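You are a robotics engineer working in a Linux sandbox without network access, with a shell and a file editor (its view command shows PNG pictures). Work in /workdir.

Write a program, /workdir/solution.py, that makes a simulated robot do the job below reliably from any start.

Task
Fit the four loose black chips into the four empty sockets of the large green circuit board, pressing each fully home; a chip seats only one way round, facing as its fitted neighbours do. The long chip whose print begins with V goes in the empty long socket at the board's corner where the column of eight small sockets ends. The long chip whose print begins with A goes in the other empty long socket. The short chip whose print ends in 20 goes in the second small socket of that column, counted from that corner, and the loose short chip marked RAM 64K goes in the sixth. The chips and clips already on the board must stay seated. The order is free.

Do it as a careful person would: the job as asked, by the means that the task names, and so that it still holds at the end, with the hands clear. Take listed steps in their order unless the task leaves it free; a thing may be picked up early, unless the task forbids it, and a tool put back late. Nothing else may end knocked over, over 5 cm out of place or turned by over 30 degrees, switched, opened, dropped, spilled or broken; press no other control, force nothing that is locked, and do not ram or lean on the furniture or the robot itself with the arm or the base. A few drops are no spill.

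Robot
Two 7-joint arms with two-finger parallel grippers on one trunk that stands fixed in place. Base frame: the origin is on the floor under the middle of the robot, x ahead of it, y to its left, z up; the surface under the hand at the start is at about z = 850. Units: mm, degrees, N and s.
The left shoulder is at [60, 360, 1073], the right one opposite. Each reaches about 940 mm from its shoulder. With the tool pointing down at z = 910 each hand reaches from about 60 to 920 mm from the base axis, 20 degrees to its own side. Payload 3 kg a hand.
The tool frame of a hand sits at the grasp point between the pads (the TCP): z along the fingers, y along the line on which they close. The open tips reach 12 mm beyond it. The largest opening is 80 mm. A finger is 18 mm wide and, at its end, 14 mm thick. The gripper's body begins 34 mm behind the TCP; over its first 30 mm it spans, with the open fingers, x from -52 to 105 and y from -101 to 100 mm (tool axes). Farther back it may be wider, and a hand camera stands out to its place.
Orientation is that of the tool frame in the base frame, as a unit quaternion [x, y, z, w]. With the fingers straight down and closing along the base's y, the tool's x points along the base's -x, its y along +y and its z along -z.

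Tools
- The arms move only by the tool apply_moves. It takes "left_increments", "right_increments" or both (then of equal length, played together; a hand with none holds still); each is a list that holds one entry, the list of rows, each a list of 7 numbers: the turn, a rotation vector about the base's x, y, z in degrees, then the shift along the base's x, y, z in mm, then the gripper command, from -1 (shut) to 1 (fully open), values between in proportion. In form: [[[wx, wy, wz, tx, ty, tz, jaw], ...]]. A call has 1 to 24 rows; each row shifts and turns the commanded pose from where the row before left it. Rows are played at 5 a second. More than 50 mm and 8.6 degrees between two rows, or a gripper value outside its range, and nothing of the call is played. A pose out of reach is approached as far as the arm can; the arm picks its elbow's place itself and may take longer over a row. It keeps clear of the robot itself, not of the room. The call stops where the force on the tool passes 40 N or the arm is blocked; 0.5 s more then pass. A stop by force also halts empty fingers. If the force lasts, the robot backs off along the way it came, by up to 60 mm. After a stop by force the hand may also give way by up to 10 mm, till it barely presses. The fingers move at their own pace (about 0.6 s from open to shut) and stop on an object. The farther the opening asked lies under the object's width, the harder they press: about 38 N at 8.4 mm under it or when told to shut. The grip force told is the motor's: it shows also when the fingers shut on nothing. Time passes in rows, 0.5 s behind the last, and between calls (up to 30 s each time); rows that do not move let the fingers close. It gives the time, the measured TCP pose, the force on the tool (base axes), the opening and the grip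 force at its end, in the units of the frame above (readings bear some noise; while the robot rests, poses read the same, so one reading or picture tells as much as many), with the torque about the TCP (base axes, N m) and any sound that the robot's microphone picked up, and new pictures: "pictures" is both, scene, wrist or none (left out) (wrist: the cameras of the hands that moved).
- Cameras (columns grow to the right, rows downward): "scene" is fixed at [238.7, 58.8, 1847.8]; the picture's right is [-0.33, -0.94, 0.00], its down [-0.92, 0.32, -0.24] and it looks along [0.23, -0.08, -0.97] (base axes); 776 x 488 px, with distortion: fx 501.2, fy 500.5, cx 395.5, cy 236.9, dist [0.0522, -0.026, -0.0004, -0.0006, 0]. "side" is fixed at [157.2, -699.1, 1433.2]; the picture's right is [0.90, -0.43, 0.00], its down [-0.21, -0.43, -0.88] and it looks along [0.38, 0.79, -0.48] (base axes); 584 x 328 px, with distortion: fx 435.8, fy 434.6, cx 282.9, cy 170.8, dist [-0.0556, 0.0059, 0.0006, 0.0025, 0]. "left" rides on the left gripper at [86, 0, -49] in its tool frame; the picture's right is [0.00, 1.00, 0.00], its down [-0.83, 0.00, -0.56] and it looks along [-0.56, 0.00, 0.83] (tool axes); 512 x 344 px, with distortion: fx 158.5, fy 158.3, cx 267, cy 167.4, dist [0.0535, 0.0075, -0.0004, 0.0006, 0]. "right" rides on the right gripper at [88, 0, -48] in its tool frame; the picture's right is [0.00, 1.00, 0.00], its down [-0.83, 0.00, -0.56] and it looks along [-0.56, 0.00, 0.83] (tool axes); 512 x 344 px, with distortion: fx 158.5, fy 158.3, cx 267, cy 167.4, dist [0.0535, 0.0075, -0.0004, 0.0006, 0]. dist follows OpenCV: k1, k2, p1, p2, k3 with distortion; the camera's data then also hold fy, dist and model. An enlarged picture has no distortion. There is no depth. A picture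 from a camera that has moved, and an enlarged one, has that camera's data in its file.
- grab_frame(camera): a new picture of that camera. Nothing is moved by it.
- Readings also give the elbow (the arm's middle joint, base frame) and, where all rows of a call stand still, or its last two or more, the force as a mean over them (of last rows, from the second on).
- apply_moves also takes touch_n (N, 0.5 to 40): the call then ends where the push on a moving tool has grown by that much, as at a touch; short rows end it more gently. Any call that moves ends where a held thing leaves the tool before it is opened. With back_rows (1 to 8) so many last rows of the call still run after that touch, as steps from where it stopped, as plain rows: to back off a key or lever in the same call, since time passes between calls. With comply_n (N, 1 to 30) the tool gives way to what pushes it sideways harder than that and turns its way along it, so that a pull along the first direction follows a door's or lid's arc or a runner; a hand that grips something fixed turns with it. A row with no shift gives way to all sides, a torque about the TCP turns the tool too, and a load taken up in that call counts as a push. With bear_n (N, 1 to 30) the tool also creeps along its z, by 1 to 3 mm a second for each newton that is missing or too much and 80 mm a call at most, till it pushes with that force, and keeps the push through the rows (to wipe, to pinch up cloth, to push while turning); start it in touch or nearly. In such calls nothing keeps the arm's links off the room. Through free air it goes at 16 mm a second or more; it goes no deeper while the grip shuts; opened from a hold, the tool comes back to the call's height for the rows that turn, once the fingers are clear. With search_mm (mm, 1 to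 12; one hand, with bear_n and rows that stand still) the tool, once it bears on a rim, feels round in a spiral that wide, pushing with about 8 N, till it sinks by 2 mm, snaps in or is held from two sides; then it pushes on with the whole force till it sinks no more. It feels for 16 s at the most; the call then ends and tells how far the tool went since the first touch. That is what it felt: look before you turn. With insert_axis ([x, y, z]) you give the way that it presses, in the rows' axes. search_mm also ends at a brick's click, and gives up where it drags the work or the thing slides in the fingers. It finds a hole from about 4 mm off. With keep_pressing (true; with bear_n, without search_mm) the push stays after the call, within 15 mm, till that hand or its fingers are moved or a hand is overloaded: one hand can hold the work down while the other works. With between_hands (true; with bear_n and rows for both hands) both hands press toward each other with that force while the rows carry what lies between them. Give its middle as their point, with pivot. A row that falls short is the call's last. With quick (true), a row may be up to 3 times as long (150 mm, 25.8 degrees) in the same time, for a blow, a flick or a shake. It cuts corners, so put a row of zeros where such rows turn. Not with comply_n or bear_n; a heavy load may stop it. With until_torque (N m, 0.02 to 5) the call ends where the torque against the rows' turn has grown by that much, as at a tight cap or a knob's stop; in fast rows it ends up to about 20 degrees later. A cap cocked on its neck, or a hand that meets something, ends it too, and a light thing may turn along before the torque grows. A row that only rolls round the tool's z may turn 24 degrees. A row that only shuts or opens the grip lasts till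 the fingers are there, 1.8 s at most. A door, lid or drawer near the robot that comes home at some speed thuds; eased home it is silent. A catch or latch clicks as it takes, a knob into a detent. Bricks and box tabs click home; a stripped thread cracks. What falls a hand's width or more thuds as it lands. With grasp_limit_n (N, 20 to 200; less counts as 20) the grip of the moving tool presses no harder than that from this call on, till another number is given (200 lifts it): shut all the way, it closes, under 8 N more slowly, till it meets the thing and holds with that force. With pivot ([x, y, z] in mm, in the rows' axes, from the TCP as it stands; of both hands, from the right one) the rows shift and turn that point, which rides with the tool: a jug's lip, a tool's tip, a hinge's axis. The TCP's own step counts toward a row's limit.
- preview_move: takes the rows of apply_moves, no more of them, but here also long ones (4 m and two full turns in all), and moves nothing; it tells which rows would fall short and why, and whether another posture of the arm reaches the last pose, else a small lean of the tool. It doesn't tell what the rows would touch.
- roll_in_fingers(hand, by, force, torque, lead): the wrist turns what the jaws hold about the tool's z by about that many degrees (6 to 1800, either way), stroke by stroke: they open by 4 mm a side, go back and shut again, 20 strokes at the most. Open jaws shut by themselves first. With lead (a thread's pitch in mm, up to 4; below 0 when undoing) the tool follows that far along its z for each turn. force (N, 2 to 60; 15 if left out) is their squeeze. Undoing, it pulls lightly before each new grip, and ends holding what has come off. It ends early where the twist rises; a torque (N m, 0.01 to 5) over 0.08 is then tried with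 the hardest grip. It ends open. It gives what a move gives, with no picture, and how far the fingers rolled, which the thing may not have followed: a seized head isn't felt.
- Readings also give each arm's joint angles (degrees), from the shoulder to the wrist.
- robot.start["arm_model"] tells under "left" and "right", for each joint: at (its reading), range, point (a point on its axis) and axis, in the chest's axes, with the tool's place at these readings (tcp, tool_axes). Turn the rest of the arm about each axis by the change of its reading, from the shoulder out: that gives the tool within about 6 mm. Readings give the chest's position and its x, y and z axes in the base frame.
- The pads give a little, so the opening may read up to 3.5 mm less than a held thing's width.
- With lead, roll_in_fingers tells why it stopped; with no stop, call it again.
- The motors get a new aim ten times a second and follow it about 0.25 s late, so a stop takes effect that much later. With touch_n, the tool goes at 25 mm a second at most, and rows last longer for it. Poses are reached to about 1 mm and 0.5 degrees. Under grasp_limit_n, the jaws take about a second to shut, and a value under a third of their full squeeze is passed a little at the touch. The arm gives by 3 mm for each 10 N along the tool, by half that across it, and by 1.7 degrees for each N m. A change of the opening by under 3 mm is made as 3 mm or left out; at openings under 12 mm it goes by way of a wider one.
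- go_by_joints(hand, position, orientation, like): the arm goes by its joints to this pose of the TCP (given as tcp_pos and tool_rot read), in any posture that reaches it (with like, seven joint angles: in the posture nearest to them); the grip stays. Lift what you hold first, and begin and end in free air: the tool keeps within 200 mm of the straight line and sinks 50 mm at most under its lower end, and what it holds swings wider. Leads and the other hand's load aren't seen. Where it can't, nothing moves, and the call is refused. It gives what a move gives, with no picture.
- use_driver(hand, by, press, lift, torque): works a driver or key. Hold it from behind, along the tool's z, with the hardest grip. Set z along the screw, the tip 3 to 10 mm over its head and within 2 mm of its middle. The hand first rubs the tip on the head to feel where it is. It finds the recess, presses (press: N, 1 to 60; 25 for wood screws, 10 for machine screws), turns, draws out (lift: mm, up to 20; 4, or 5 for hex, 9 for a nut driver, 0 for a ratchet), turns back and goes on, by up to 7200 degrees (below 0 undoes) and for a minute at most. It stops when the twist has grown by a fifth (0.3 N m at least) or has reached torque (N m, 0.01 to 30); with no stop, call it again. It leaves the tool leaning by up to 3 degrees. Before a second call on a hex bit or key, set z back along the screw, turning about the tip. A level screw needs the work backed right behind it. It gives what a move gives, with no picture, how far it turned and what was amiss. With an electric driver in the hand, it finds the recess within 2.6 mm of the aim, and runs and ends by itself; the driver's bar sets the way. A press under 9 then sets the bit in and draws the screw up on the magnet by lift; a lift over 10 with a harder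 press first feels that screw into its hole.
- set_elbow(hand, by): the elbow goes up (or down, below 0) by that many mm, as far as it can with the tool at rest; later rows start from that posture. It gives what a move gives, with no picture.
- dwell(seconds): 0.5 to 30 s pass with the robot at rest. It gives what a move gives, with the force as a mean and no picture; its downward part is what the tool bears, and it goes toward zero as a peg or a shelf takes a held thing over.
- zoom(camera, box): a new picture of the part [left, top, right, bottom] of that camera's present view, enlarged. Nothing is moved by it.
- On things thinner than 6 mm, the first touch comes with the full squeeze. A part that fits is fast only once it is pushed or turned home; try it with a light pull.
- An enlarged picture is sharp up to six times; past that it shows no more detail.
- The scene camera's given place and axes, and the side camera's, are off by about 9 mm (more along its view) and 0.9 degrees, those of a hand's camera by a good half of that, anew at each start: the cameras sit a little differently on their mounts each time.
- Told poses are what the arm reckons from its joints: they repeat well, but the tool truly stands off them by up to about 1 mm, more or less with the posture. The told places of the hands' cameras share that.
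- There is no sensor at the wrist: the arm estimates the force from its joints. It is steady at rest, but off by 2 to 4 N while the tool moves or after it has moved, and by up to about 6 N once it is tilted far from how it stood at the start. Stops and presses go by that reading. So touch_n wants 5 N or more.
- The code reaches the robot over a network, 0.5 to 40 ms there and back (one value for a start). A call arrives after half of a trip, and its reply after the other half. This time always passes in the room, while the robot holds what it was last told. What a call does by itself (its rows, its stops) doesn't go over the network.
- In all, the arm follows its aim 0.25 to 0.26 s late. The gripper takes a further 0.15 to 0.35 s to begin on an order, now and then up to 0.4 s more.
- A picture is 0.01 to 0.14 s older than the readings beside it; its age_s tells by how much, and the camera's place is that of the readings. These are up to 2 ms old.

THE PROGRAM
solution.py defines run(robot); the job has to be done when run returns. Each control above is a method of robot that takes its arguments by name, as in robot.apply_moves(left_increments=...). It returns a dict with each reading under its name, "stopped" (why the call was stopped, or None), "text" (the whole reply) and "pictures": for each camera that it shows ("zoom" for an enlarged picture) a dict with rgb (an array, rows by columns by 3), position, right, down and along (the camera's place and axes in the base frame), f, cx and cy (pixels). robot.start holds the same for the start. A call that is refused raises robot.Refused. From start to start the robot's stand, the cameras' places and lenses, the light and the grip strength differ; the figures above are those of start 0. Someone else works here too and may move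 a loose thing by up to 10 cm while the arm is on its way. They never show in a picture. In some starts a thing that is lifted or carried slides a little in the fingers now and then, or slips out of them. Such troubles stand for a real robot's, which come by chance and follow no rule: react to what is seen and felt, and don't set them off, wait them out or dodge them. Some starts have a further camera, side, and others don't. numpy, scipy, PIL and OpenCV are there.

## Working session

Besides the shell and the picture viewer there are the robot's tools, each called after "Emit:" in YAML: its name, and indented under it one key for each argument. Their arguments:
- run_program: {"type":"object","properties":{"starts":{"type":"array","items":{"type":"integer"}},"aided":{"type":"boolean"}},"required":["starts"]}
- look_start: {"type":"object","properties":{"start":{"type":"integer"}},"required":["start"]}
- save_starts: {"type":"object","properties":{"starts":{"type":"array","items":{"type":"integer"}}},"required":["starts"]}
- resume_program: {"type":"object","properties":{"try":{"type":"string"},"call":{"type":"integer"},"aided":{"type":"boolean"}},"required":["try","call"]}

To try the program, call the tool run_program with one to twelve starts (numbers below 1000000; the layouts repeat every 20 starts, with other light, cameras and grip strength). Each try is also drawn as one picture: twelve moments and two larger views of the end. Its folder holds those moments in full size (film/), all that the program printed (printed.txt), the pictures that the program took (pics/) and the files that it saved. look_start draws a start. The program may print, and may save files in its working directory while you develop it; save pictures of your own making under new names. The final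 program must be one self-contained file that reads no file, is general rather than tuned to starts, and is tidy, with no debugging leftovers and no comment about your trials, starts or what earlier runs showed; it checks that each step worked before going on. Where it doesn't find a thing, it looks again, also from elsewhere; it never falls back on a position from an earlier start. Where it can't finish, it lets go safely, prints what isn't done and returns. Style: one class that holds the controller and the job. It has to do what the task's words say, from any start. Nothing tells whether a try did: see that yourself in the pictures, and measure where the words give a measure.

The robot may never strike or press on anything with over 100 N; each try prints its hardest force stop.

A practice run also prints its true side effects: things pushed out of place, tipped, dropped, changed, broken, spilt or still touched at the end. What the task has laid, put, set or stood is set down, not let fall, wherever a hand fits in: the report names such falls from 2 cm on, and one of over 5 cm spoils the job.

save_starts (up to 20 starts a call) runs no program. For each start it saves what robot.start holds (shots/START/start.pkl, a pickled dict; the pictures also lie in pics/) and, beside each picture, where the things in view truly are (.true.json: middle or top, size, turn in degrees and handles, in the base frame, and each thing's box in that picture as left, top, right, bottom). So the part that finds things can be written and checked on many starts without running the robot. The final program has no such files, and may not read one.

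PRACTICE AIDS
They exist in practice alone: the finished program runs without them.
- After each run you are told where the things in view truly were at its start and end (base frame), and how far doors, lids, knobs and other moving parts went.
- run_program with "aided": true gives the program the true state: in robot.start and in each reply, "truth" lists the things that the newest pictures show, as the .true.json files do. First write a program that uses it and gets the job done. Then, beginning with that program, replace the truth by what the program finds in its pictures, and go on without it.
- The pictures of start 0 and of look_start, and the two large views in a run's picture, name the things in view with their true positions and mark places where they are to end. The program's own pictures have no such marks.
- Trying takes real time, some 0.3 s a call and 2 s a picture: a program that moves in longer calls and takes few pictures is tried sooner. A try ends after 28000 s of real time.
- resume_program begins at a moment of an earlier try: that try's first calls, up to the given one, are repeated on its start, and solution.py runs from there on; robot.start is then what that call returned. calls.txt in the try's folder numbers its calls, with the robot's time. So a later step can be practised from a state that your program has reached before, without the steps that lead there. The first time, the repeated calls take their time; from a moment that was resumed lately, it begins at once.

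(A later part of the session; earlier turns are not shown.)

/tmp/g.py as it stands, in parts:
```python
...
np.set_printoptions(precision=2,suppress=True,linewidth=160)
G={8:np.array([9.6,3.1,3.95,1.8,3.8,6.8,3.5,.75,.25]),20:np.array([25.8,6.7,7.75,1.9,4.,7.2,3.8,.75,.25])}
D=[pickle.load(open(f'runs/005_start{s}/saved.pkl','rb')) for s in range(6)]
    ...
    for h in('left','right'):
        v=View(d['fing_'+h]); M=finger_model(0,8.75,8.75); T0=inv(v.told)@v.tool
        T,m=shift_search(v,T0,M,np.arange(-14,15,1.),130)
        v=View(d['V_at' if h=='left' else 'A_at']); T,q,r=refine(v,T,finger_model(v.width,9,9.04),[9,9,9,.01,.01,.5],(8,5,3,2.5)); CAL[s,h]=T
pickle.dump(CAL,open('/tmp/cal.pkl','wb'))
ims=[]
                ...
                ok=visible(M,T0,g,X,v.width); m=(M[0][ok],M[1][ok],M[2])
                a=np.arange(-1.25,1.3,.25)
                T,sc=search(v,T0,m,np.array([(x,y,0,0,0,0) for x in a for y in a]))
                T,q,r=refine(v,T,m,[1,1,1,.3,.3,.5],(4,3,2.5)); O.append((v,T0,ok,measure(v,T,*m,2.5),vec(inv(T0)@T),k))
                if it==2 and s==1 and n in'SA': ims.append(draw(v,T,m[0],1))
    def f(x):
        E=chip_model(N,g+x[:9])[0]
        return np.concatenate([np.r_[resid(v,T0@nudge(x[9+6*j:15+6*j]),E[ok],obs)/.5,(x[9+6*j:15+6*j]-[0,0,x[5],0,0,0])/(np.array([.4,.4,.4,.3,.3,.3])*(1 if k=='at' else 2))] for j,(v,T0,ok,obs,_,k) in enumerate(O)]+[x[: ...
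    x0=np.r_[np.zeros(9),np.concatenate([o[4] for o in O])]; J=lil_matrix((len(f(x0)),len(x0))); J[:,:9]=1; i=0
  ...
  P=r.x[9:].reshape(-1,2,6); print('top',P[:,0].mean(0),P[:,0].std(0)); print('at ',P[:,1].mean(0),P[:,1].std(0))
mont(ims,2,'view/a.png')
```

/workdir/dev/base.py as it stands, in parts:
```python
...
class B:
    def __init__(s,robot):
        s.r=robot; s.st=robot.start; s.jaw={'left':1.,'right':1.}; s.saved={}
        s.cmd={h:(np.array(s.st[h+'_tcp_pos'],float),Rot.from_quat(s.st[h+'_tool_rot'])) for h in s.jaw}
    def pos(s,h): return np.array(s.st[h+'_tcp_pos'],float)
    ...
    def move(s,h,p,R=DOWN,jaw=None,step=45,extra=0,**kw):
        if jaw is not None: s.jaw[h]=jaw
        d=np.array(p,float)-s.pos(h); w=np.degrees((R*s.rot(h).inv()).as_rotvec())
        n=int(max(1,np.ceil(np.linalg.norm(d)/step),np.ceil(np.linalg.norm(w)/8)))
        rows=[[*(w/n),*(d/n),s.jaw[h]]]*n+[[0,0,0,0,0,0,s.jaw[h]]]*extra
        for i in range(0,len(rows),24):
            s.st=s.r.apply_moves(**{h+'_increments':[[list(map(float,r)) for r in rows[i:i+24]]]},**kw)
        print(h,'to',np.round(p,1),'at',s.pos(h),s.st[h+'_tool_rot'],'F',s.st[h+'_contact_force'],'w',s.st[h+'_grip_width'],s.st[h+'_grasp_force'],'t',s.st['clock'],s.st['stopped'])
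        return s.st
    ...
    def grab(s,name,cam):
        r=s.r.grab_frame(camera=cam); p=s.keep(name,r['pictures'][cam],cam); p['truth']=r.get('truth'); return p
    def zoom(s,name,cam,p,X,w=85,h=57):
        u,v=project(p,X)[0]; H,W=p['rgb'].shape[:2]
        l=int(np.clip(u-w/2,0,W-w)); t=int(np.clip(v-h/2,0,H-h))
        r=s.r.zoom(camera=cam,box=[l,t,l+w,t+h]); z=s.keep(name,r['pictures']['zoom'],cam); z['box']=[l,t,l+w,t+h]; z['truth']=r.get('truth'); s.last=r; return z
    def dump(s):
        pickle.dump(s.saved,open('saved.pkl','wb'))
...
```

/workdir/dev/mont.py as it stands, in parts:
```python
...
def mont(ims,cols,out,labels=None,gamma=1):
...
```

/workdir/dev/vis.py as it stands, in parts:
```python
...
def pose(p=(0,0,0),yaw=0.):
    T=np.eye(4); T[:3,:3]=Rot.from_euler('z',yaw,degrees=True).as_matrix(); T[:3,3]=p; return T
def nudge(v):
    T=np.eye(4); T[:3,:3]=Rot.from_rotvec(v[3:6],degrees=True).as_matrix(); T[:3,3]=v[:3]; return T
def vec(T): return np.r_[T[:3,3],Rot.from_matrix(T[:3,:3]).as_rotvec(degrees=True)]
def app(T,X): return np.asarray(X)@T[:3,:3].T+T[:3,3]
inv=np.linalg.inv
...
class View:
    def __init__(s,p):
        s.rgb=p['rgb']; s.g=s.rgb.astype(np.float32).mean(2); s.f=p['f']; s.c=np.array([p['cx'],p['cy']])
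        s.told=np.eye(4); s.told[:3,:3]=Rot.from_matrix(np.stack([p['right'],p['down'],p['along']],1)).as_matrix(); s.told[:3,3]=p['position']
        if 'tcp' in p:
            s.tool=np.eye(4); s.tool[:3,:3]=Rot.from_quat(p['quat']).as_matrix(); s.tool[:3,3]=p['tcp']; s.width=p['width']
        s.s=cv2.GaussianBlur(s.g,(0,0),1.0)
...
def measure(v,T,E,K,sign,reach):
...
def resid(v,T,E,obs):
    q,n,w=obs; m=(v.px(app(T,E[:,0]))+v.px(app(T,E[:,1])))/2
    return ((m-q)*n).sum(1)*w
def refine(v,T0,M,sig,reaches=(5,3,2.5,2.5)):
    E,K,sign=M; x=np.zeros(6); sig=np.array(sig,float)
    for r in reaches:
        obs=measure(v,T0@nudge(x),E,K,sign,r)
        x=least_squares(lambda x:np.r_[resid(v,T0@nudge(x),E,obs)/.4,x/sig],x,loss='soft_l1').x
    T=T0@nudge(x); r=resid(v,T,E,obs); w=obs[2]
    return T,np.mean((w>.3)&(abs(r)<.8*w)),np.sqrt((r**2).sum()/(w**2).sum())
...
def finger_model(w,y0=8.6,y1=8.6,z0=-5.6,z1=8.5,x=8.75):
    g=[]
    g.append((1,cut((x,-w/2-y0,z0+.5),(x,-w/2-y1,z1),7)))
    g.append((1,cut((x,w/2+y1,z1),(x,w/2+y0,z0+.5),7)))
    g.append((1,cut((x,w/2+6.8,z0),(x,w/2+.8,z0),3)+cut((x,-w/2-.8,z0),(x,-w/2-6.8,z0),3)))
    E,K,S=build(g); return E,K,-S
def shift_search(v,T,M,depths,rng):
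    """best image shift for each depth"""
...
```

View /workdir/view/a.png

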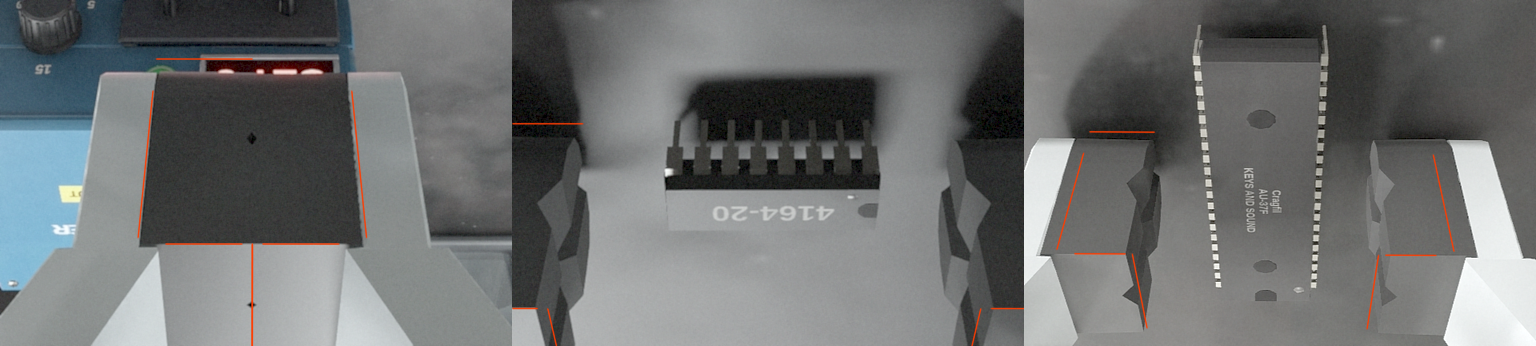

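```bash
cd /workdir && cat > /tmp/f.py <<'E'
import sys; sys.path.insert(0,'dev')
from vis import *; from mont import mont
np.set_printoptions(precision=2,suppress=True,linewidth=160)
ALL=[]
for s in range(6):
    d=pickle.load(open(f'runs/005_start{s}/saved.pkl','rb'))
    for h in('left','right'):
        O=[]; line=''
        for n in (['V_at','V_held','V_back'] if h=='left' else ['A_at','A_held','A_hover']):
            v=View(d[n]); M=finger_model(v.width,9.3,9.3); T0=inv(v.told)@v.tool
            if v.width<1: continue
            T,m=shift_search(v,T0,M,np.arange(-16,17,.7),130)
            T,q,r=refine(v,T,M,[9,9,9,.01,.01,.01]); line+=f' {vec(inv(T0)@T)[:3]} {q:.1f}'
            if q>.85: O.append((v,measure(v,T,*M,2.5)))
        print(s,h,line); ALL.append((T0,O))
def f(x):
    return np.concatenate([resid(v,T@nudge(x[2+6*k:8+6*k]),finger_model(v.width,9.3+x[0],9.3+x[1])[0],obs) for k,(T,O) in enumerate(ALL) for v,obs in O]+[x[2:].reshape(-1,6)[:,3:].ravel()])
r=least_squares(f,np.zeros(2+6*len(ALL))); print(r.x[:2],np.std(r.fun)); X=r.x[2:].reshape(-1,6); print(X.mean(0),X.std(0))
E
python3 /tmp/f.py
```

```text
0 left  [ 1.22  3.3  -4.32] 0.9 [ 1.83  3.37 -4.41] 1.0 [ 1.76  3.32 -4.29] 1.0
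0 right  [ 9.03 -3.42  2.06] 0.7 [ 9.55 -3.14  2.23] 1.0 [ 9.44 -3.38  2.18] 1.0
1 left  [ 6.65 -0.3  -5.63] 1.0 [ 6.85 -0.4  -5.65] 1.0 [ 6.99  0.01 -5.55] 1.0
1 right  [ 3.23 -2.41 -0.5 ] 0.9 [ 3.59 -2.57 -0.93] 1.0 [ 3.51 -2.53 -0.66] 1.0
2 left  [ 3.63  4.25 -6.14] 0.5 [ 3.97  3.97 -6.22] 0.8 [ 4.37  4.32 -6.34] 0.9
2 right  [ 8.01 -0.27 -0.38] 0.7 [ 8.27  0.09 -0.85] 0.9 [ 8.24  0.01 -0.63] 0.9
3 left  [-7.72  2.49 -4.43] 0.7 [-7.69  2.51 -4.48] 0.7
3 right  [ 8.21 -1.12  0.16] 0.9 [ 8.29 -0.75  0.23] 1.0 [ 8.05 -0.89 -0.02] 1.0
4 left  [-3.02 -7.92 -1.06] 0.8 [-2.83 -8.   -0.17] 1.0 [-2.71 -8.29 -0.16] 1.0
4 right  [-5.96  3.24  8.61] 1.0 [-5.78  3.42  8.63] 1.0 [-6.19  3.11  8.42] 1.0
5 left  [-1.56 -3.49 -1.55] 0.7 [-1.48 -3.57 -1.98] 0.9 [-1.16 -3.47 -1.56] 0.9
5 right  [-1.81  0.89  6.18] 1.0 [-1.14  0.8   5.91] 1.0 [-1.12  1.14  5.86] 1.0
[0.14 0.16] 0.17085271839246619
[ 1.48 10.61  4.77  0.01  0.01  0.08] [ 5.23 37.39 15.91  0.16  0.18  0.25]
```

```bash
cd /workdir && cat > /tmp/k.py <<'E'
import sys; sys.path.insert(0,'dev')
from vis import *
np.set_printoptions(precision=2,suppress=True,linewidth=160)
for run,names in(('003_start0',['cal0','cal1','cal2','cal3','cal4','cal5','cal6','gz4','oz']),('005_start3',['fing_left','V_top','V_at','V_hover','S_at','U_at','U_hover','fing_right','A_at','A_hover']),('005_start4',['fing_left','V_at','S_at','U_hover','fing_right','A_at','A_hover'])):
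    d=pickle.load(open(f'runs/{run}/saved.pkl','rb'))
    for n in names:
        v=View(d[n]); print(run,n,vec(inv(v.tool)@v.told),v.told[:3,3]-app(v.tool,[86,0,-49]))
E
python3 /tmp/k.py
```

```text
003_start0 cal0 [ 86.4   -0.4  -49.37 -26.8  -26.74  87.14] [-0.4  -0.4   0.37]
003_start0 cal1 [ 87.4   -0.67 -49.35 -26.88 -26.77  87.1 ] [-1.4  -0.67  0.36]
003_start0 cal2 [ 86.6   -0.47 -49.25 -26.86 -26.75  87.08] [-0.6  -0.47  0.26]
003_start0 cal3 [ 86.75   0.7  -49.35 -26.82 -26.75  87.07] [-0.98 -0.3   0.35]
003_start0 cal4 [ 86.19  -1.13 -49.2  -26.81 -26.75  87.15] [-1.07 -0.4   0.2 ]
003_start0 cal5 [ 86.78  -0.62 -48.69 -26.85 -26.89  87.13] [-0.84 -0.62 -0.02]
003_start0 cal6 [ 87.07  -0.3  -49.69 -26.79 -26.82  87.14] [-1.07 -0.51  0.54]
003_start0 gz4 [ 86.7   -0.3  -49.23 -26.81 -26.77  87.13] [-0.7  -0.3   0.23]
003_start0 oz [ 87.24  -0.88 -47.19 -26.71 -26.87  87.17] [ 0.81 -0.5  -2.16]
005_start3 fing_left [ 86.2   -0.74 -49.3  -26.83 -26.84  87.06] [-0.2  -0.74  0.3 ]
005_start3 V_top [ 85.47  -0.09 -49.38 -26.81 -26.76  87.23] [-0.09 -0.53  0.38]
005_start3 V_at [ 85.36  -0.24 -48.94 -26.81 -26.82  87.11] [-0.24 -0.64 -0.06]
005_start3 V_hover [ 85.51  -0.37 -49.24 -26.79 -26.9   87.09] [-0.37 -0.49  0.24]
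005_start3 S_at [ 86.5   -0.84 -49.28 -26.88 -26.87  87.07] [-0.5  -0.84  0.29]
005_start3 U_at [ 86.4   -1.03 -49.46 -26.81 -26.89  87.07] [-0.4  -1.03  0.46]
005_start3 U_hover [ 86.5   -0.63 -49.17 -26.77 -26.78  87.14] [-0.5  -0.63  0.17]
005_start3 fing_right [ 85.3    1.04 -48.57 -26.74 -26.79  87.15] [ 0.7   1.04 -0.43]
005_start3 A_at [ 85.47  -0.74 -48.38 -26.89 -26.77  87.19] [ 0.74  0.53 -0.62]
005_start3 A_hover [ 85.19  -0.53 -48.56 -26.81 -26.79  87.11] [ 0.53  0.81 -0.43]
005_start4 fing_left [ 86.4   -0.43 -49.3  -26.85 -26.74  87.07] [-0.4  -0.43  0.3 ]
005_start4 V_at [ 85.14  -0.44 -49.86 -26.75 -26.83  86.98] [-0.44 -0.86  0.86]
005_start4 S_at [ 86.4   -0.7  -49.06 -26.8  -26.78  87.05] [-0.4  -0.7   0.06]
005_start4 U_hover [ 86.5   -0.6  -49.45 -26.74 -26.71  86.99] [-0.51 -0.59  0.44]
005_start4 fing_right [ 85.3    0.16 -48.9  -26.86 -26.72  87.03] [ 0.7   0.16 -0.1 ]
005_start4 A_at [ 85.43  -0.45 -48.48 -26.81 -26.72  87.06] [ 0.45  0.58 -0.51]
005_start4 A_hover [ 85.31  -0.63 -48.54 -26.86 -26.81  86.95] [ 0.63  0.69 -0.46]
```

```bash
cd /workdir && python3 - <<'E'
s=open('/tmp/g.py').read()
a=s.index("        v=View(d['fing_'+h])"); b=s.index("pickle.dump(CAL")
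s=s[:a]+"""        v=View(d['V_held' if h=='left' else 'A_held']); M=finger_model(v.width,9.45,9.45); T0=inv(v.told)@v.tool
        T,m=shift_search(v,T0,M,np.arange(-16,17,1.),130)
        T,q,r=refine(v,T,M,[9,9,9,.01,.01,.3],(8,5,3,2.5)); CAL[s,h]=T; print(vec(inv(T0)@T),q)
"""+s[b:]
s=s.replace("a=np.arange(-1.25,1.3,.25)","a=np.arange(-2.5,2.6,.25)").replace("8:np.array([9.6,3.1,3.95,1.8,3.8,6.8,3.5,.75,.25])","8:np.array([9.6,3.05,3.97,1.56,3.9,6.8,3.5,.78,.27])").replace("[25.8,6.7,7.75,1.9,4.,7.2,3.8,.75,.25]","[25.73,6.7,7.73,1.75,4.,7.2,3.8,.78,.27]").replace("O.append((v,T0,ok,","O.append((v,T0,ok,").replace("-[0,0,x[5],0,0,0]","-[0,0,x[5]*(N==8),0,0,0]")
s=s.replace("mont(ims","""  X0=np.eye(4); X0[:3,3]=[86,0,-49]
  Q=np.array([pose(yaw=-90)[:3,:3]@(o[0].told[:3,3]-app(o[0].tool,[86,0,-49])) for o in O]).reshape(-1,2,3)+P[...,:3]; print('camera frame',Q[2:].mean(0),Q[2:].std(0))
mont(ims""")
open('/tmp/g.py','w').write(s)
E
python3 /tmp/g.py
```

```text
[ 1.15  3.39 -4.05 -0.    0.    0.18] 1.0
[ 8.89 -3.21  2.64 -0.    0.    0.48] 1.0
[ 6.21 -0.4  -5.3   0.    0.   -0.13] 1.0
[ 2.91 -2.62 -0.53 -0.    0.    0.39] 1.0
[ 3.37  3.93 -5.92 -0.    0.    0.86] 0.95
[ 7.64  0.04 -0.47 -0.    0.    0.55] 1.0
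[-8.49  2.58 -3.85  0.    0.   -0.45] 1.0
[ 7.67 -0.76  0.62  0.    0.    0.13] 1.0
[-3.55 -8.07  0.23  0.    0.    0.  ] 1.0
[-6.56  3.49  9.11  0.    0.   -0.32] 1.0
[-2.16 -3.55 -1.62  0.    0.   -0.57] 1.0
[-1.87  0.81  6.36  0.    0.   -0.11] 1.0
8 [9.6  3.   4.05 1.37 3.93 6.82 3.5  0.78 0.32] 0.8328116090775032
8 [9.59 3.   4.06 1.37 3.91 6.82 3.5  0.78 0.32] 0.6536695391757703
8 [9.6  3.   4.06 1.37 3.88 6.82 3.5  0.78 0.32] 0.6476686134213268
top [ 0.12 -0.01  0.19  0.21  0.06 -0.12] [0.51 0.37 0.47 0.3  0.19 0.28]
at  [ 0.88 -0.08  0.16 -0.21 -0.01 -0.01] [1.06 0.44 0.34 0.19 0.14 0.27]
camera frame [[-0.11  0.34  0.38]
 [ 0.31  0.16  0.34]] [[0.52 0.68 0.41]
 [1.44 0.66 0.31]]
20 [25.65  6.71  7.73  1.64  4.    7.2   3.74  0.79  0.27] 0.43432396866698375
20 [25.63  6.71  7.73  1.63  4.    7.2   3.74  0.79  0.27] 0.4247331800970022
20 [25.62  6.72  7.73  1.62  4.    7.2   3.74  0.79  0.27] 0.42720608296885376
top [-0.01 -0.18  0.43 -0.29  0.16 -0.02] [0.5  0.42 0.49 0.57 0.17 0.29]
at  [ 0.1  -0.05  0.1   0.01 -0.02 -0.05] [0.48 0.28 0.37 0.17 0.26 0.28]
camera frame [[-0.01 -0.25  0.17]
 [ 0.05 -0.11 -0.01]] [[0.3  0.83 0.45]
 [0.55 0.71 0.46]]
```

View /workdir/view/a.png

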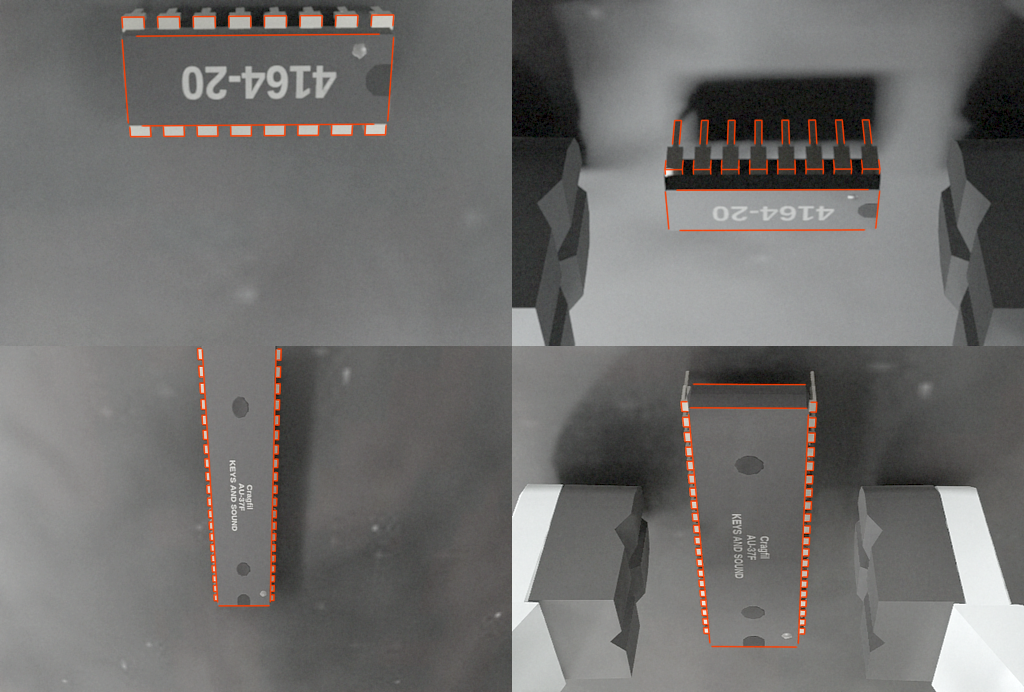

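```bash
cd /workdir
cat > dev/core.py <<'E'
"""Fit four loose DIP chips into the four empty sockets of a circuit board.

Each hand camera is calibrated on its own finger pads. Chips and sockets are found by their rows of pins and then
measured by fitting an edge model to enlarged pictures. Poses are 4 x 4 matrices in the base frame (mm, degrees). The
frame of a chip or socket sits in the middle of its top, with x along its length toward the notch and z up.
"""
from types import SimpleNamespace

import cv2
import numpy as np
from numpy.linalg import inv, norm
from scipy.ndimage import map_coordinates
from scipy.optimize import least_squares
from scipy.spatial.transform import Rotation

# Packages: pins a side; half sizes of the top; half spans of the pins and of the socket's contacts; depths under the
# top of the pins' shoulders, of the body's underside and of the pins' tips; the place of the pin-1 dot.
PITCH = 2.54
LONG = SimpleNamespace(name="long", pins=20, length=25.62, width=6.72, span=7.73, contacts=7.53,
                       shoulder=1.62, body=3.74, height=7.2, dot=(22.4, 4.4), grip=15.4, across=True)
SHORT = SimpleNamespace(name="short", pins=8, length=9.6, width=3.0, span=4.06, contacts=3.85,
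                        shoulder=1.37, body=3.3, height=6.8, dot=(7.2, 1.8), grip=19.6, across=False)

# Gripper, in the tool frame: the fingertips, and the black pad's face toward the camera, upper edge and thickness.
TIP, PAD_FACE, PAD_EDGE, PAD_THICKNESS = 12.2, 8.75, -5.6, 9.45
SIDE = {"left": 1, "right": -1}
DOWN = np.diag([-1.0, 1.0, -1.0, 1.0])


def pose(position=(0, 0, 0), yaw=0.0):
    """A level pose."""
    return offset([*position, 0, 0, yaw])


def offset(vector):
    """The transform for a shift and a rotation vector."""
    matrix = np.eye(4)
    matrix[:3, 3] = vector[:3]
    matrix[:3, :3] = Rotation.from_rotvec(vector[3:], degrees=True).as_matrix()
    return matrix


def turn_of(matrix):
    return Rotation.from_matrix(matrix[:3, :3]).as_rotvec(degrees=True)


def yaw_of(matrix):
    return np.degrees(np.arctan2(matrix[1, 0], matrix[0, 0]))


def tilt_of(matrix):
    return np.degrees(np.arccos(np.clip(matrix[2, 2], -1, 1)))


def level(matrix):
    return pose(matrix[:3, 3], yaw_of(matrix))


def apart(first, second):
    """The distance between two poses as seen from above."""
    return norm(first[:2, 3] - second[:2, 3])


def wrap(angle, period=360.0):
    return (angle + period / 2) % period - period / 2


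def transform(matrix, points):
    return np.asarray(points, float) @ matrix[:3, :3].T + matrix[:3, 3]


def grid(*axes):
    """All combinations of the given values, one a row."""
    return np.stack(np.meshgrid(*axes, indexing="ij"), -1).reshape(-1, len(axes))


def spread(reach, step):
    count = int(round(reach / step))
    return np.arange(-count, count + 1) * step


class ChipFitter:
    """The controller of both arms and the job that it does."""

    def __init__(self, robot):
        self.robot = robot
        self.state = robot.start
        self.lens = {hand: robot.start["pictures"][hand] for hand in SIDE}
        self.aim = {hand: self.tool(hand) for hand in SIDE}
        self.opening = {hand: 80.0 for hand in SIDE}
        self.mount = {}
        for hand, lens in self.lens.items():
            camera = pose(lens["position"])
            axes = np.stack([lens["right"], lens["down"], lens["along"]], 1)
            camera[:3, :3] = Rotation.from_matrix(axes).as_matrix()
            self.mount[hand] = inv(self.tool(hand)) @ camera

    # ---------------------------------------------------------------- motion

    def tool(self, hand):
        matrix = pose(self.state[hand + "_tcp_pos"])
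        matrix[:3, :3] = Rotation.from_quat(self.state[hand + "_tool_rot"]).as_matrix()
        return matrix

    def width(self, hand):
        return self.state[hand + "_grip_width"]

    @staticmethod
    def wrist_yaw(hand, yaw):
        """The same heading, counted within the wrist's range."""
        return SIDE[hand] * -65 + wrap(yaw + SIDE[hand] * 65)

    def play(self, hand, steps, **options):
        """Play steps of turn and shift; tell whether all of them ran."""
        jaw = float(np.clip(self.opening[hand] / 40 - 1, -1, 1))
        rows = [[*map(float, step), jaw] for step in steps]
        for first in range(0, len(rows), 24):
            self.state = self.robot.apply_moves(**{hand + "_increments": [rows[first:first + 24]]}, **options)
            if self.state["stopped"]:
                return False
        return True

    def move(self, hand, goal, step=40.0, rest=0, **options):
        """Go straight to a tool pose, by at most step mm a row; tell whether nothing stopped the hand."""
        start = self.aim[hand]
        begin, end = (self.wrist_yaw(hand, yaw_of(matrix @ DOWN)) for matrix in (start, goal))
        lean = turn_of(inv(pose(yaw=end - begin) @ start) @ goal)
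        shift = goal[:3, 3] - start[:3, 3]
        count = int(max(norm(shift) / step, (abs(end - begin) + norm(lean)) / 8)) + 1
        way = [pose(yaw=(end - begin) * part) @ start @ offset([0, 0, 0, *lean * part])
               for part in np.linspace(0, 1, count + 1)]
        steps = [[*turn_of(after @ inv(before)), *shift / count] for before, after in zip(way, way[1:])]
        arrived = self.play(hand, steps + [[0] * 6] * rest, **options)
        self.aim[hand] = goal.copy()
        if not arrived or norm(self.tool(hand)[:3, 3] - goal[:3, 3]) > 8:
            self.aim[hand] = self.tool(hand)
            return False
        return True

    def set_jaws(self, hand, opening):
        self.opening[hand] = opening
        self.play(hand, [[0] * 6] * 2)

    # ---------------------------------------------------------------- pictures

    def look(self, hand, frame, reach):
        """An enlarged picture, by a hand's camera, of a box with the given half sizes around a frame."""
        lens, tool = self.lens[hand], self.tool(hand)
        camera = tool @ self.mount[hand]
        corners = transform(inv(camera) @ frame, grid(*[(-half, half) for half in reach]))
        flat = corners[:, :2] / np.maximum(corners[:, 2:], 1)
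        square = (flat ** 2).sum(1, keepdims=True)
        pixels = flat * (1 + lens["dist"][0] * square + lens["dist"][1] * square ** 2) * lens["f"]
        full = np.array(lens["rgb"].shape[1::-1])
        size = full * np.clip((np.ptp(pixels, axis=0) / full).max(), 1 / 6, 1)
        corner = np.clip((pixels.min(0) + pixels.max(0) - size) / 2 + (lens["cx"], lens["cy"]), 0, full - size)
        box = [int(round(value)) for value in (*corner, *corner + size)]
        picture = self.robot.zoom(camera=hand, box=box)["pictures"]["zoom"]
        return self.make_view(picture, camera, tool, self.width(hand))

    @staticmethod
    def make_view(picture, camera, tool, width):
        gray = picture["rgb"].astype(np.float32).mean(2)
        return SimpleNamespace(rgb=picture["rgb"], gray=gray, smooth=cv2.GaussianBlur(gray, (0, 0), 1.0),
                               f=picture["f"], centre=np.array([picture["cx"], picture["cy"]]),
                               camera=camera, tool=tool, width=width)

    @staticmethod
    def project(view, frame, points):
        points = transform(inv(view.camera) @ frame, points)
        return view.centre + view.f * points[..., :2] / points[..., 2:]

    def plan_view(self, view, image, frame, reach, scale):
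        """The image laid on a frame's xy plane: x grows along the columns and y along the rows."""
        x, y = np.meshgrid(spread(reach[0], scale), spread(reach[1], scale))
        pixels = self.project(view, frame, np.stack([x, y, np.zeros_like(x)], -1)).astype(np.float32)
        return cv2.remap(image, pixels, None, cv2.INTER_LINEAR)

    # ---------------------------------------------------------------- edge models

    @staticmethod
    def make_model(groups, body=None):
        """Join groups of (sign, normal, edges). The sign tells which side of the edges is brighter; 0 is either."""
        return SimpleNamespace(edges=np.array([edge for _, _, edges in groups for edge in edges], float),
                               group=np.repeat(np.arange(len(groups)), [len(edges) for _, _, edges in groups]),
                               sign=np.array([group[0] for group in groups]),
                               normal=np.array([group[1] for group in groups], float), body=body)

    @staticmethod
    def pieces(start, end, count):
        points = np.linspace(start, end, count + 1)
        return list(zip(points, points[1:]))

    def pad_model(self, width):
        x, inner, outer, top = PAD_FACE, width / 2 + 1.5, width / 2 + PAD_THICKNESS, PAD_EDGE
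        edges = (self.pieces((x, -outer, top + 0.5), (x, -outer, 8.5), 7)
                 + self.pieces((x, outer, 8.5), (x, outer, top + 0.5), 7)
                 + self.pieces((x, outer - 2.2, top), (x, inner, top), 4)
                 + self.pieces((x, -inner, top), (x, 2.2 - outer, top), 4))
        return self.make_model([(-1, (1, 0, 0), edges)])

    def socket_model(self, kind):
        square = np.array([(-1, -1, 0), (-1, 1, 0), (1, 1, 0), (1, -1, 0), (-1, -1, 0)]) * 0.67
        contacts = grid((np.arange(kind.pins) - (kind.pins - 1) / 2) * PITCH, (-kind.contacts, kind.contacts), [0])
        edges = [contact + square[side:side + 2] for contact in contacts for side in range(4)]
        return self.make_model([(1, (0, 0, 1), edges)])

    def chip_model(self, kind):
        pins = (np.arange(kind.pins) - (kind.pins - 1) / 2) * PITCH
        y, top, tip, end, half = kind.span, -kind.shoulder, -kind.height, kind.length, kind.width - 0.2

        def flanks(size, start, stop):
            return [edge for x in pins for edge in (((x - size, *start), (x - size, *stop)),
                                                    ((x + size, *stop), (x + size, *start)))]

        def rims(size, z):
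            return [((x - size, y, z), (x + size, y, z)) for x in pins]

        one_side = [(1, (0, 0, 1), flanks(0.78, (y - 0.7, top), (y, top))),
                    (0, (0, 0, 1), rims(0.78, top)),
                    (1, (0, 1, 0), flanks(0.78, (y, top), (y, top - 1))),
                    (0, (0, 1, 0), flanks(0.3, (y, tip + 2.7), (y, tip)) + rims(0.3, tip)),
                    (0, (0, 0, 1), self.pieces((1 - end, kind.width, 0), (end - 1, kind.width, 0), kind.pins)),
                    (0, (0, 0, 1), self.pieces((end, half, 0), (end, -half, 0), kind.pins // 2)),
                    (0, (1, 0, 0), self.pieces((end, half, -kind.body), (end, -half, -kind.body), kind.pins // 2))]
        flip = np.array([-1, -1, 1])
        other_side = [(sign, flip * normal, flip * np.array(edges)) for sign, normal, edges in one_side]
        body = ((0.05 - end, 0.05 - kind.width, -kind.body), (end - 0.05, kind.width - 0.05, -0.02))
        return self.make_model(one_side + other_side, body)

    @staticmethod
    def hidden(points, eye, box):
        """Which of the points a box hides from the eye."""
        low, high = ((np.array(corner) - points) / (eye - points + 1e-9) for corner in box)
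        return np.maximum(np.minimum(low, high).max(1), 0) < np.maximum(low, high).min(1)

    def visible(self, view, model, frame):
        """The part of a chip's model that neither its body nor the fingers hide."""
        if model.body is None:
            return model
        middles, eye = model.edges.mean(1), (inv(frame) @ view.camera)[:3, 3]
        keep = ((eye - middles) * model.normal[model.group]).sum(1) > 0.35 * norm(eye - middles, axis=1)
        keep &= ~self.hidden(middles, eye, model.body)
        middles, eye = transform(inv(view.tool) @ frame, middles), (inv(view.tool) @ view.camera)[:3, 3]
        for side in (1, -1):
            finger = ((-PAD_FACE, side * view.width / 2, -30), (PAD_FACE, side * (view.width / 2 + 15), TIP))
            keep &= ~self.hidden(middles, eye, finger)
        return SimpleNamespace(**{**vars(model), "edges": model.edges[keep], "group": model.group[keep]})

    def outline(self, view, model, frame):
        """The ends of the model's edges in the picture, and their normals."""
        ends = self.project(view, frame, model.edges)
        along = ends[:, 1] - ends[:, 0]
        return ends, along[:, ::-1] * (-1, 1) / norm(along, axis=1, keepdims=True)

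    def align(self, view, model, frames, shifts):
        """Of all the frames, each moved by all the shifts, the pose whose edges agree best with the picture."""
        to_camera = inv(view.camera)
        blur = max(1.0, 0.15 * view.f / (to_camera @ frames[0])[2, 3])
        image = np.log(cv2.GaussianBlur(view.gray, (0, 0), blur) + 8)
        slopes = [np.pad(slope[1:-1, 1:-1] * 20 * blur, 1) for slope in np.gradient(image)]
        moved = (shifts @ to_camera[:3, :3].T).astype(np.float32)
        model = self.visible(view, model, frames[len(frames) // 2])
        members = np.eye(len(model.sign), dtype=np.float32)[model.group]
        best = []
        for frame in frames:
            normals = self.outline(view, model, frame)[1].astype(np.float32)
            middles = transform(to_camera @ frame, model.edges.mean(1)).astype(np.float32)
            x, y, z = (moved[:, None, axis] + middles[:, axis] for axis in range(3))
            column = np.clip(x / z * view.f + float(view.centre[0] + 0.5), 0, image.shape[1] - 1).astype(np.int32)
            row = np.clip(y / z * view.f + float(view.centre[1] + 0.5), 0, image.shape[0] - 1).astype(np.int32)
            sums = np.tanh(slopes[1][row, column] * normals[:, 0] + slopes[0][row, column] * normals[:, 1]) @ members
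            scores = np.where(model.sign == 0, abs(sums), sums * model.sign).sum(1)
            best.append((scores.max(), pose(shifts[scores.argmax()]) @ frame))
        return max(best, key=lambda entry: entry[0])[1]

    def find_edges(self, view, model, frame, reach):
        """For each edge of the model: where it is in the picture, its normal, and how clearly it shows."""
        ends, normals = self.outline(view, model, frame)
        across = spread(reach + 0.75, 0.25)
        points = np.linspace(ends[:, 0], ends[:, 1], 9)[1:-1, :, None] + normals[:, None] * across[:, None]
        values = map_coordinates(view.smooth, [points[..., 1], points[..., 0]], order=1, mode="nearest").mean(0)
        across, rise = across[3:-3], values[:, 6:] - values[:, :-6]
        contrast = np.tanh(8 * rise / (values[:, 6:] + values[:, :-6] + 10)) @ np.exp(-(across / 2) ** 2)
        seen = np.sign(np.bincount(model.group, contrast, len(model.sign)))
        rise = rise * np.where(model.sign == 0, seen, model.sign)[model.group, None]
        peak, at = rise.max(1), across[rise.argmax(1)]
        mass = np.maximum(rise - 0.7 * peak[:, None], 0) * (abs(across - at[:, None]) < 2)
        places = ends.mean(1) + normals * (mass @ across / (mass.sum(1) + 1e-9))[:, None]
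        inside = ((places > 3) & (places < np.array(view.gray.shape[::-1]) - 4)).all(1) & (abs(at) < reach)
        length = np.minimum(norm(ends[:, 1] - ends[:, 0], axis=1), 20)
        return places, normals, inside * np.clip(peak / 3, 0, 1) * np.sqrt(length / 10)

    def edge_errors(self, view, model, frame, found):
        places, normals, _ = found
        return ((self.project(view, frame, model.edges).mean(1) - places) * normals).sum(1)

    def refine(self, view, model, frame, play):
        """Fit the pose, whose six parts may vary by about play; also give the share of edges that then agree."""
        model, change = self.visible(view, model, frame), np.zeros(6)
        if len(model.edges) < 12:
            return frame, 0.0
        for reach in (4.0, 3.0, 2.5):
            found = self.find_edges(view, model, frame @ offset(change), reach)
            change = least_squares(
                lambda v: np.r_[self.edge_errors(view, model, frame @ offset(v), found) * found[2] / 0.4, v / play],
                change, loss="soft_l1", x_scale=play).x
        frame = frame @ offset(change)
        return frame, np.mean((found[2] > 0.2) & (abs(self.edge_errors(view, model, frame, found)) < 0.9))

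    # ---------------------------------------------------------------- finding and reading

    def pin_rows(self, view, frame, reach, yaws):
        """Chips and sockets about the plane of a frame, found by their two rows of bright spots; best first."""
        scale, found = PITCH / 8, []
        blur = max(0.4, 0.25 * view.f / norm(frame[:3, 3] - view.camera[:3, 3]))
        image = np.log(cv2.GaussianBlur(view.gray, (0, 0), blur) + 8)
        for yaw in yaws:
            turned = pose(frame[:3, 3], yaw)
            plan = self.plan_view(view, image, turned, (reach, reach), scale)
            spots = np.clip((plan - np.maximum(np.roll(plan, 4, 1), np.roll(plan, -4, 1))) / 0.2, -0.5, None)
            spots = np.tanh(cv2.GaussianBlur(cv2.dilate(spots, np.ones((3, 1))), (1, 3), 0))
            for kind in (LONG, SHORT):
                last = 4 * (kind.pins - 1)
                row = sum(np.roll(spots, step, 1) for step in range(-last, last + 1, 8))
                row -= sum(np.maximum(np.roll(spots, step, 1), 0) for step in (-last - 8, last + 8)) * 2
                half = int(round((kind.span - 0.3) / scale))
                score = np.minimum(np.roll(row, half, 0), np.roll(row, -half, 0)) / kind.pins
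                for i, j in np.argwhere((score > 0.42) & (score == cv2.dilate(score, np.ones((15, 41))))):
                    place = turned @ pose([(j - len(plan) // 2) * scale, (i - len(plan) // 2) * scale, 0])
                    found.append(SimpleNamespace(kind=kind, pose=place, score=score[i, j]))
        for item in found:
            floor = self.plan_view(view, view.rgb, item.pose, (item.kind.length - 4, item.kind.width - 2), 0.5)
            item.empty = self.greenness(floor).mean() > 0.12
        return self.distinct(found)

    @staticmethod
    def distinct(found):
        """Drop each find that lies on a better one."""
        kept = []
        for item in sorted(found, key=lambda entry: -entry.score):
            places = [(abs((inv(other.pose) @ item.pose)[:2, 3]), other.kind) for other in kept]
            if not any(x < kind.length and y < kind.width for (x, y), kind in places):
                kept.append(item)
        return kept

    @staticmethod
    def greenness(rgb):
        red, green, blue = np.moveaxis(rgb.astype(np.float32), -1, 0)
        return (green - np.maximum(red, 0.8 * blue)) / (green + 8)

    @staticmethod
    def ray_shifts(view, frame, sideways, depth, step):
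        """Shifts of a frame across and along the camera's line of sight to it."""
        ray = frame[:3, 3] - view.camera[:3, 3]
        axes = np.linalg.svd(ray[None])[2]
        return grid(spread(depth, 3 * step), spread(sideways, step), spread(sideways, step)) @ axes

    def notch_sign(self, view, kind, frame):
        """Above 0 where the pin-1 dot and the notch lie toward the frame's +x, below 0 for the other end."""
        image, marks = np.log(view.smooth + 8), []
        for end in (frame, frame @ pose(yaw=180)):
            dot = self.plan_view(view, image, end @ pose([*kind.dot, 0]), (0.8, 0.8), 0.1)
            notch = self.plan_view(view, image, end @ pose([kind.length - 0.9, 0, 0]), (0.4, 0.5), 0.1)
            marks.append(2 * dot.std() + np.median(dot) - notch.mean())
        return marks[0] - marks[1]

    def print_lines(self, view, kind, frame):
        """The lines of print on a chip's top, each cut to its ink, in both ways of reading."""
        top = self.plan_view(view, view.gray, frame, (min(kind.length - 3.2, 9), kind.width - 0.4), 0.05)[::-1]
        top = cv2.GaussianBlur(top, (0, 0), 1.0)
        top = cv2.morphologyEx(top, cv2.MORPH_TOPHAT, np.ones((25, 25)))
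        ink = (top > (np.median(top) + np.percentile(top, 99)) / 2).astype(np.uint8)
        inked = np.diff(np.r_[0, ink.sum(1) > 0.15 * ink.sum(1).max(), 0])
        lines = []
        for first, last in zip(np.flatnonzero(inked > 0), np.flatnonzero(inked < 0)):
            columns = np.flatnonzero(ink[first:last].sum(0) > 2)
            if last - first >= 15 and len(columns) > 30:
                line = top[first:last, columns[0]:columns[-1] + 1]
                lines += [line, line[::-1, ::-1]]
        return lines

    @staticmethod
    def likeness(lines, text, at_end):
        """How well some line begins, or ends, with the text."""
        glyphs = np.zeros((120, 80 * len(text) + 40), np.uint8)
        cv2.putText(glyphs, text, (20, 90), cv2.FONT_HERSHEY_SIMPLEX, 3, 255, 12)
        left, top, width, height = cv2.boundingRect(glyphs)
        glyphs = glyphs[top:top + height, left:left + width].astype(np.float32)
        best = 0.0
        for line in lines:
            for squeeze in np.arange(0.6, 1.15, 0.02):
                size = int(squeeze * len(line) * width / height)
                if size <= line.shape[1]:
                    pair = (line[:, -size:] if at_end else line[:, :size],
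                            cv2.resize(glyphs, (size, len(line)), interpolation=cv2.INTER_AREA))
                    seen, drawn = (cv2.GaussianBlur(part, (0, 0), len(line) / 16).ravel() for part in pair)
                    best = max(best, np.corrcoef(seen, drawn)[0, 1])
        return best
E
cat > dev/off.py <<'E'
import sys,pickle,time; sys.path.insert(0,'/workdir/dev')
from core import *; from mont import mont
np.set_printoptions(precision=2,suppress=True,linewidth=170)
F=ChipFitter.__new__(ChipFitter)
def vec(T): return np.r_[T[:3,3],turn_of(T)]
def toolof(p):
    T=pose(p['tcp']); T[:3,:3]=Rotation.from_quat(p['quat']).as_matrix(); return T
def told(p):
    T=pose(p['position']); T[:3,:3]=Rotation.from_matrix(np.stack([p['right'],p['down'],p['along']],1)).as_matrix(); return T
def V(p,mount): return F.make_view(p,toolof(p)@mount,toolof(p),p['width'])
def draw(v,items,k=1,gamma=.6):
    I=cv2.resize((255*(v.rgb/255.)**gamma).astype(np.uint8),None,fx=k,fy=k,interpolation=cv2.INTER_CUBIC if k>=1 else cv2.INTER_AREA)
    for M,T,*c in items:
        for a,b in F.project(v,T,F.visible(v,M,T).edges):
            cv2.line(I,tuple(np.int32(((a+.5)*k-.5)*16)),tuple(np.int32(((b+.5)*k-.5)*16)),c[0] if c else (255,60,0),1,cv2.LINE_AA,4)
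    return I
E
cat > /tmp/o.py <<'E'
import sys; sys.path.insert(0,'dev')
from off import *
CAL=pickle.load(open('/tmp/cal.pkl','rb')); OFF=[(0,0),(-50,-50),(0,-50)]*2; tops=[]
for s in range(6):
    d=pickle.load(open(f'runs/005_start{s}/saved.pkl','rb'))
    for n,k,C in(('V',LONG,(450,50)),('A',LONG,(450,-50)),('S',SHORT,(470,150)),('U',SHORT,(400,110))):
        m=inv(CAL[s,'right' if n=='A' else 'left']); v=V(d[n+'_top'],m); T0=pose((C[0]+OFF[s][0],C[1]+OFF[s][1],850+k.height),90); M=F.chip_model(k)
        T=F.align(v,M,[T0],F.ray_shifts(v,T0,1.2,2,.2)); T,q=F.refine(v,M,T,np.array([2,2,2,1,1,1.]))
        L=F.print_lines(v,k,T); o=f'{s} {n} q{q:.2f} notch {F.notch_sign(v,k,T):.2f} L{len(L)} '+str(np.array([F.likeness(L,*a) for a in ((('V',0),('A',0)) if k is LONG else (('20',1),('RAM',0),('RAM 64K',0)))]))
        if s in(2,3): tops.append(F.plan_view(v,v.gray,T,(26,8),.08)[::-1]*2)
        H=inv(toolof(d[n+'_at']))@T0; t=time.time()
        for nm in('held','hover','back'):
            v=V(d[n+'_'+nm],m)
            if v.width<1: continue
            fr=[v.tool@pose(H[:3,3])@offset([0,0,0,0,a,0])@pose(-H[:3,3])@H for a in spread(6,.5 if k is LONG else 3)]
            T=F.align(v,M,fr,grid(spread(1.2,.2),spread(.8,.2),np.arange(-1,5,.2))@v.tool[:3,:3].T); T,q=F.refine(v,M,T,np.array([2,2,2,3,3,1.]))
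            R=inv(v.tool)@T; o+=f' |{R[:3,3]}{np.round(turn_of(R@inv(H)),1)}{q:.2f}'
        print(o)
mont(tops,2,'view/a.png')
E
time python3 /tmp/o.py
```

```text
0 V q0.94 notch 1.26 L8 [0.88 0.43] |[-0.64 -0.05  6.86][ 0.3 -0.2  0.4]0.73 |[-0.89 -0.04  9.27][ 0.2 -0.3  0.3]0.71 |[-0.4  -0.09  8.93][ 0.1 -0.   0.2]0.82
0 A q0.87 notch 1.03 L6 [0.34 0.91] |[-1.24  0.01  7.22][-0.1 -0.4 -0.1]0.67 |[-1.1   0.04  7.14][ 0.  -0.3 -0.1]0.74 |[-1.12  0.02  7.16][-0.  -0.3 -0.1]0.75
0 S q0.94 notch 0.79 L2 [0.92 0.12 0.27] |[-0.47 -0.04  6.32][ 0.2 -0.3  0.4]0.96 |[-0.56 -0.01  6.27][-0.1 -2.7 -0.1]0.67 |[-0.46 -0.04  6.36][ 0.2 -0.5  0.5]0.96
0 U q0.96 notch 0.75 L2 [0.22 0.29 0.48] |[-0.21 -0.04  7.05][ 0.2 -0.2 -0.1]0.93 |[-0.09 -0.06  7.03][ 0.3 -0.2  0.2]0.88 |[-0.14 -0.05  7.06][ 0.1 -0.5  0. ]0.99
1 V q0.89 notch 4.15 L8 [0.92 0.35] |[-0.1  -0.01  8.2 ][-0.2 -0.3  0. ]0.79 |[-0.3  -0.02  8.34][-0.2 -0.4  0.1]0.74 |[-0.11 -0.02  8.2 ][-0.2 -0.3  0.1]0.79
1 A q0.92 notch 0.74 L6 [0.32 0.84] |[-0.74  0.11  7.52][ 0.2  0.3 -0.6]0.79 |[-0.51  0.14  8.83][-0.9  1.9 -0.6]0.79 |[-0.74  0.12 10.37][-0.2  1.8 -0.6]0.81
1 S q0.97 notch 0.73 L2 [0.94 0.11 0.26] |[-0.05  0.05  7.81][-0.1  0.   0.4]1.00 |[0.26 0.07 7.4 ][-0.2 -4.3  0.1]0.73 |[-0.02  0.06  7.84][-0.2 -0.   0.3]0.97
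1 U q0.97 notch 0.75 L2 [0.28 0.27 0.41] |[-0.23  0.08  7.61][ 0.5 -0.9  0.1]0.95 |[0.17 0.02 7.37][ 1.  -1.4  1. ]0.80 |[-0.17  0.08  7.63][ 0.4 -0.9  0.1]0.99
2 V q1.00 notch 1.32 L8 [0.96 0.37] |[-1.1   0.03  6.89][-0.8  0.5 -0.8]0.79 |[-0.52 -0.26  6.5 ][-0.4  0.7 -0.3]0.73 |[-1.21  0.04  6.97][-0.8  0.4 -0.7]0.84
2 A q0.88 notch -4.79 L6 [0.37 0.88] |[-1.78  0.01  7.46][-0.3 -0.4 -0. ]0.85 |[-1.77  0.02  7.46][-0.2 -0.4 -0. ]0.84 |[-1.71  0.02  7.42][-0.2 -0.4 -0. ]0.88
2 S q0.96 notch 0.76 L2 [0.94 0.11 0.25] |[-0.08  0.12  7.33][-0.2  0.  -0.9]0.99 |[0.1  0.08 7.23][-0.1  0.  -0.5]0.88 |[-0.11  0.12  7.39][-0.3 -0.1 -1. ]0.99
2 U q0.93 notch 0.75 L2 [0.24 0.3  0.44] |[-0.39  0.11  7.37][-0.2  0.   0.1]0.97 |[-0.08  0.15  6.86][-0.8 -6.6 -1. ]0.83 |[-0.44  0.11  7.46][-0.2  0.   0.1]0.99
3 V q0.99 notch 1.33 L8 [0.78 0.6 ] |[-0.42 -0.03  7.63][ 0.7 -0.6  0.4]0.64
3 A q0.84 notch 1.01 L6 [0.32 0.88] |[-0.89 -0.01  7.23][-0.1  0.1  0.4]0.78 |[-0.97 -0.02  7.25][-0.3  0.6  0.3]0.79 |[-0.87 -0.02  7.19][-0.4  0.7  0.3]0.85
3 S q0.96 notch 0.75 L2 [0.92 0.07 0.29] |[-1.3  -0.02  8.33][0.4 6.7 0.2]0.86 |[-0.36 -0.02  7.48][ 0.3 -0.   0.4]0.71 |[-0.77 -0.02  7.72][ 0.4 -0.2  0.4]0.99
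3 U q0.96 notch 0.73 L2 [0.23 0.31 0.44] |[-0.58 -0.03  7.97][-0.1  0.8 -0.1]0.91 |[ 1.66 -0.59  6.53][ 6.7 -2.6 11.2]0.65 |[-0.56 -0.04  7.99][0.1 0.4 0.3]1.00
4 V q1.00 notch 1.21 L8 [0.92 0.4 ] |[-0.23  0.07  7.1 ][-0.3  0.1  0.2]0.74 |[-0.3   0.19  7.09][-1.3 -0.2 -0.3]0.64 |[-0.16  0.06  7.08][-0.3  0.1  0.2]0.79
4 A q0.88 notch 0.94 L6 [0.36 0.58] |[ 0.04 -0.07  7.5 ][ 0.7 -0.9  0.3]0.73 |[ 0.02 -0.06  8.5 ][ 0.6 -0.9  0.2]0.75 |[ 0.13 -0.05  8.42][ 0.6 -0.9  0.1]0.80
4 S q1.00 notch 0.69 L2 [0.93 0.1  0.27]
4 U q0.97 notch 0.74 L2 [0.26 0.33 0.38] |[0.42 0.06 7.3 ][ 0.1  0.3 -0.4]0.99 |[0.62 0.07 7.19][ 0.1  0.2 -0.3]0.79 |[0.34 0.05 7.4 ][ 0.2  0.3 -0.1]1.00
5 V q0.99 notch 1.28 L8 [0.93 0.34] |[-0.63 -0.03  7.4 ][-0.  -1.   0.2]0.81 |[-0.57 -0.02  7.38][ 0.1 -1.   0.2]0.75 |[-0.56 -0.04  7.36][ 0.1 -1.   0.2]0.87
5 A q0.98 notch 0.96 L6 [0.36 0.67] |[-0.84 -0.06  6.39][ 0.2 -0.5  0.2]0.82 |[-0.66 -0.06  6.28][ 0.2 -0.4  0.3]0.84 |[-0.58 -0.04  6.22][ 0.2 -0.4  0.3]0.85
5 S q0.97 notch 0.69 L2 [0.92 0.13 0.29] |[-0.4  -0.03  7.49][ 0.2 -0.6 -0.3]0.99 |[-0.2  -0.03  7.35][ 0.2 -1.6 -0.1]0.87 |[-0.47 -0.03  7.59][ 0.3 -0.6 -0.2]0.99
5 U q0.94 notch 0.75 L2 [0.24 0.3  0.48] |[-0.52 -0.03  6.85][ 0.2 -0.4  0.7]0.93 |[0.69 0.33 5.99][-4.3 -2.6 -5.9]0.72 |[-0.59 -0.02  6.94][ 0.2 -0.6  0.8]1.00
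real	0m9.272s
user	0m16.978s
sys	0m1.209s
```

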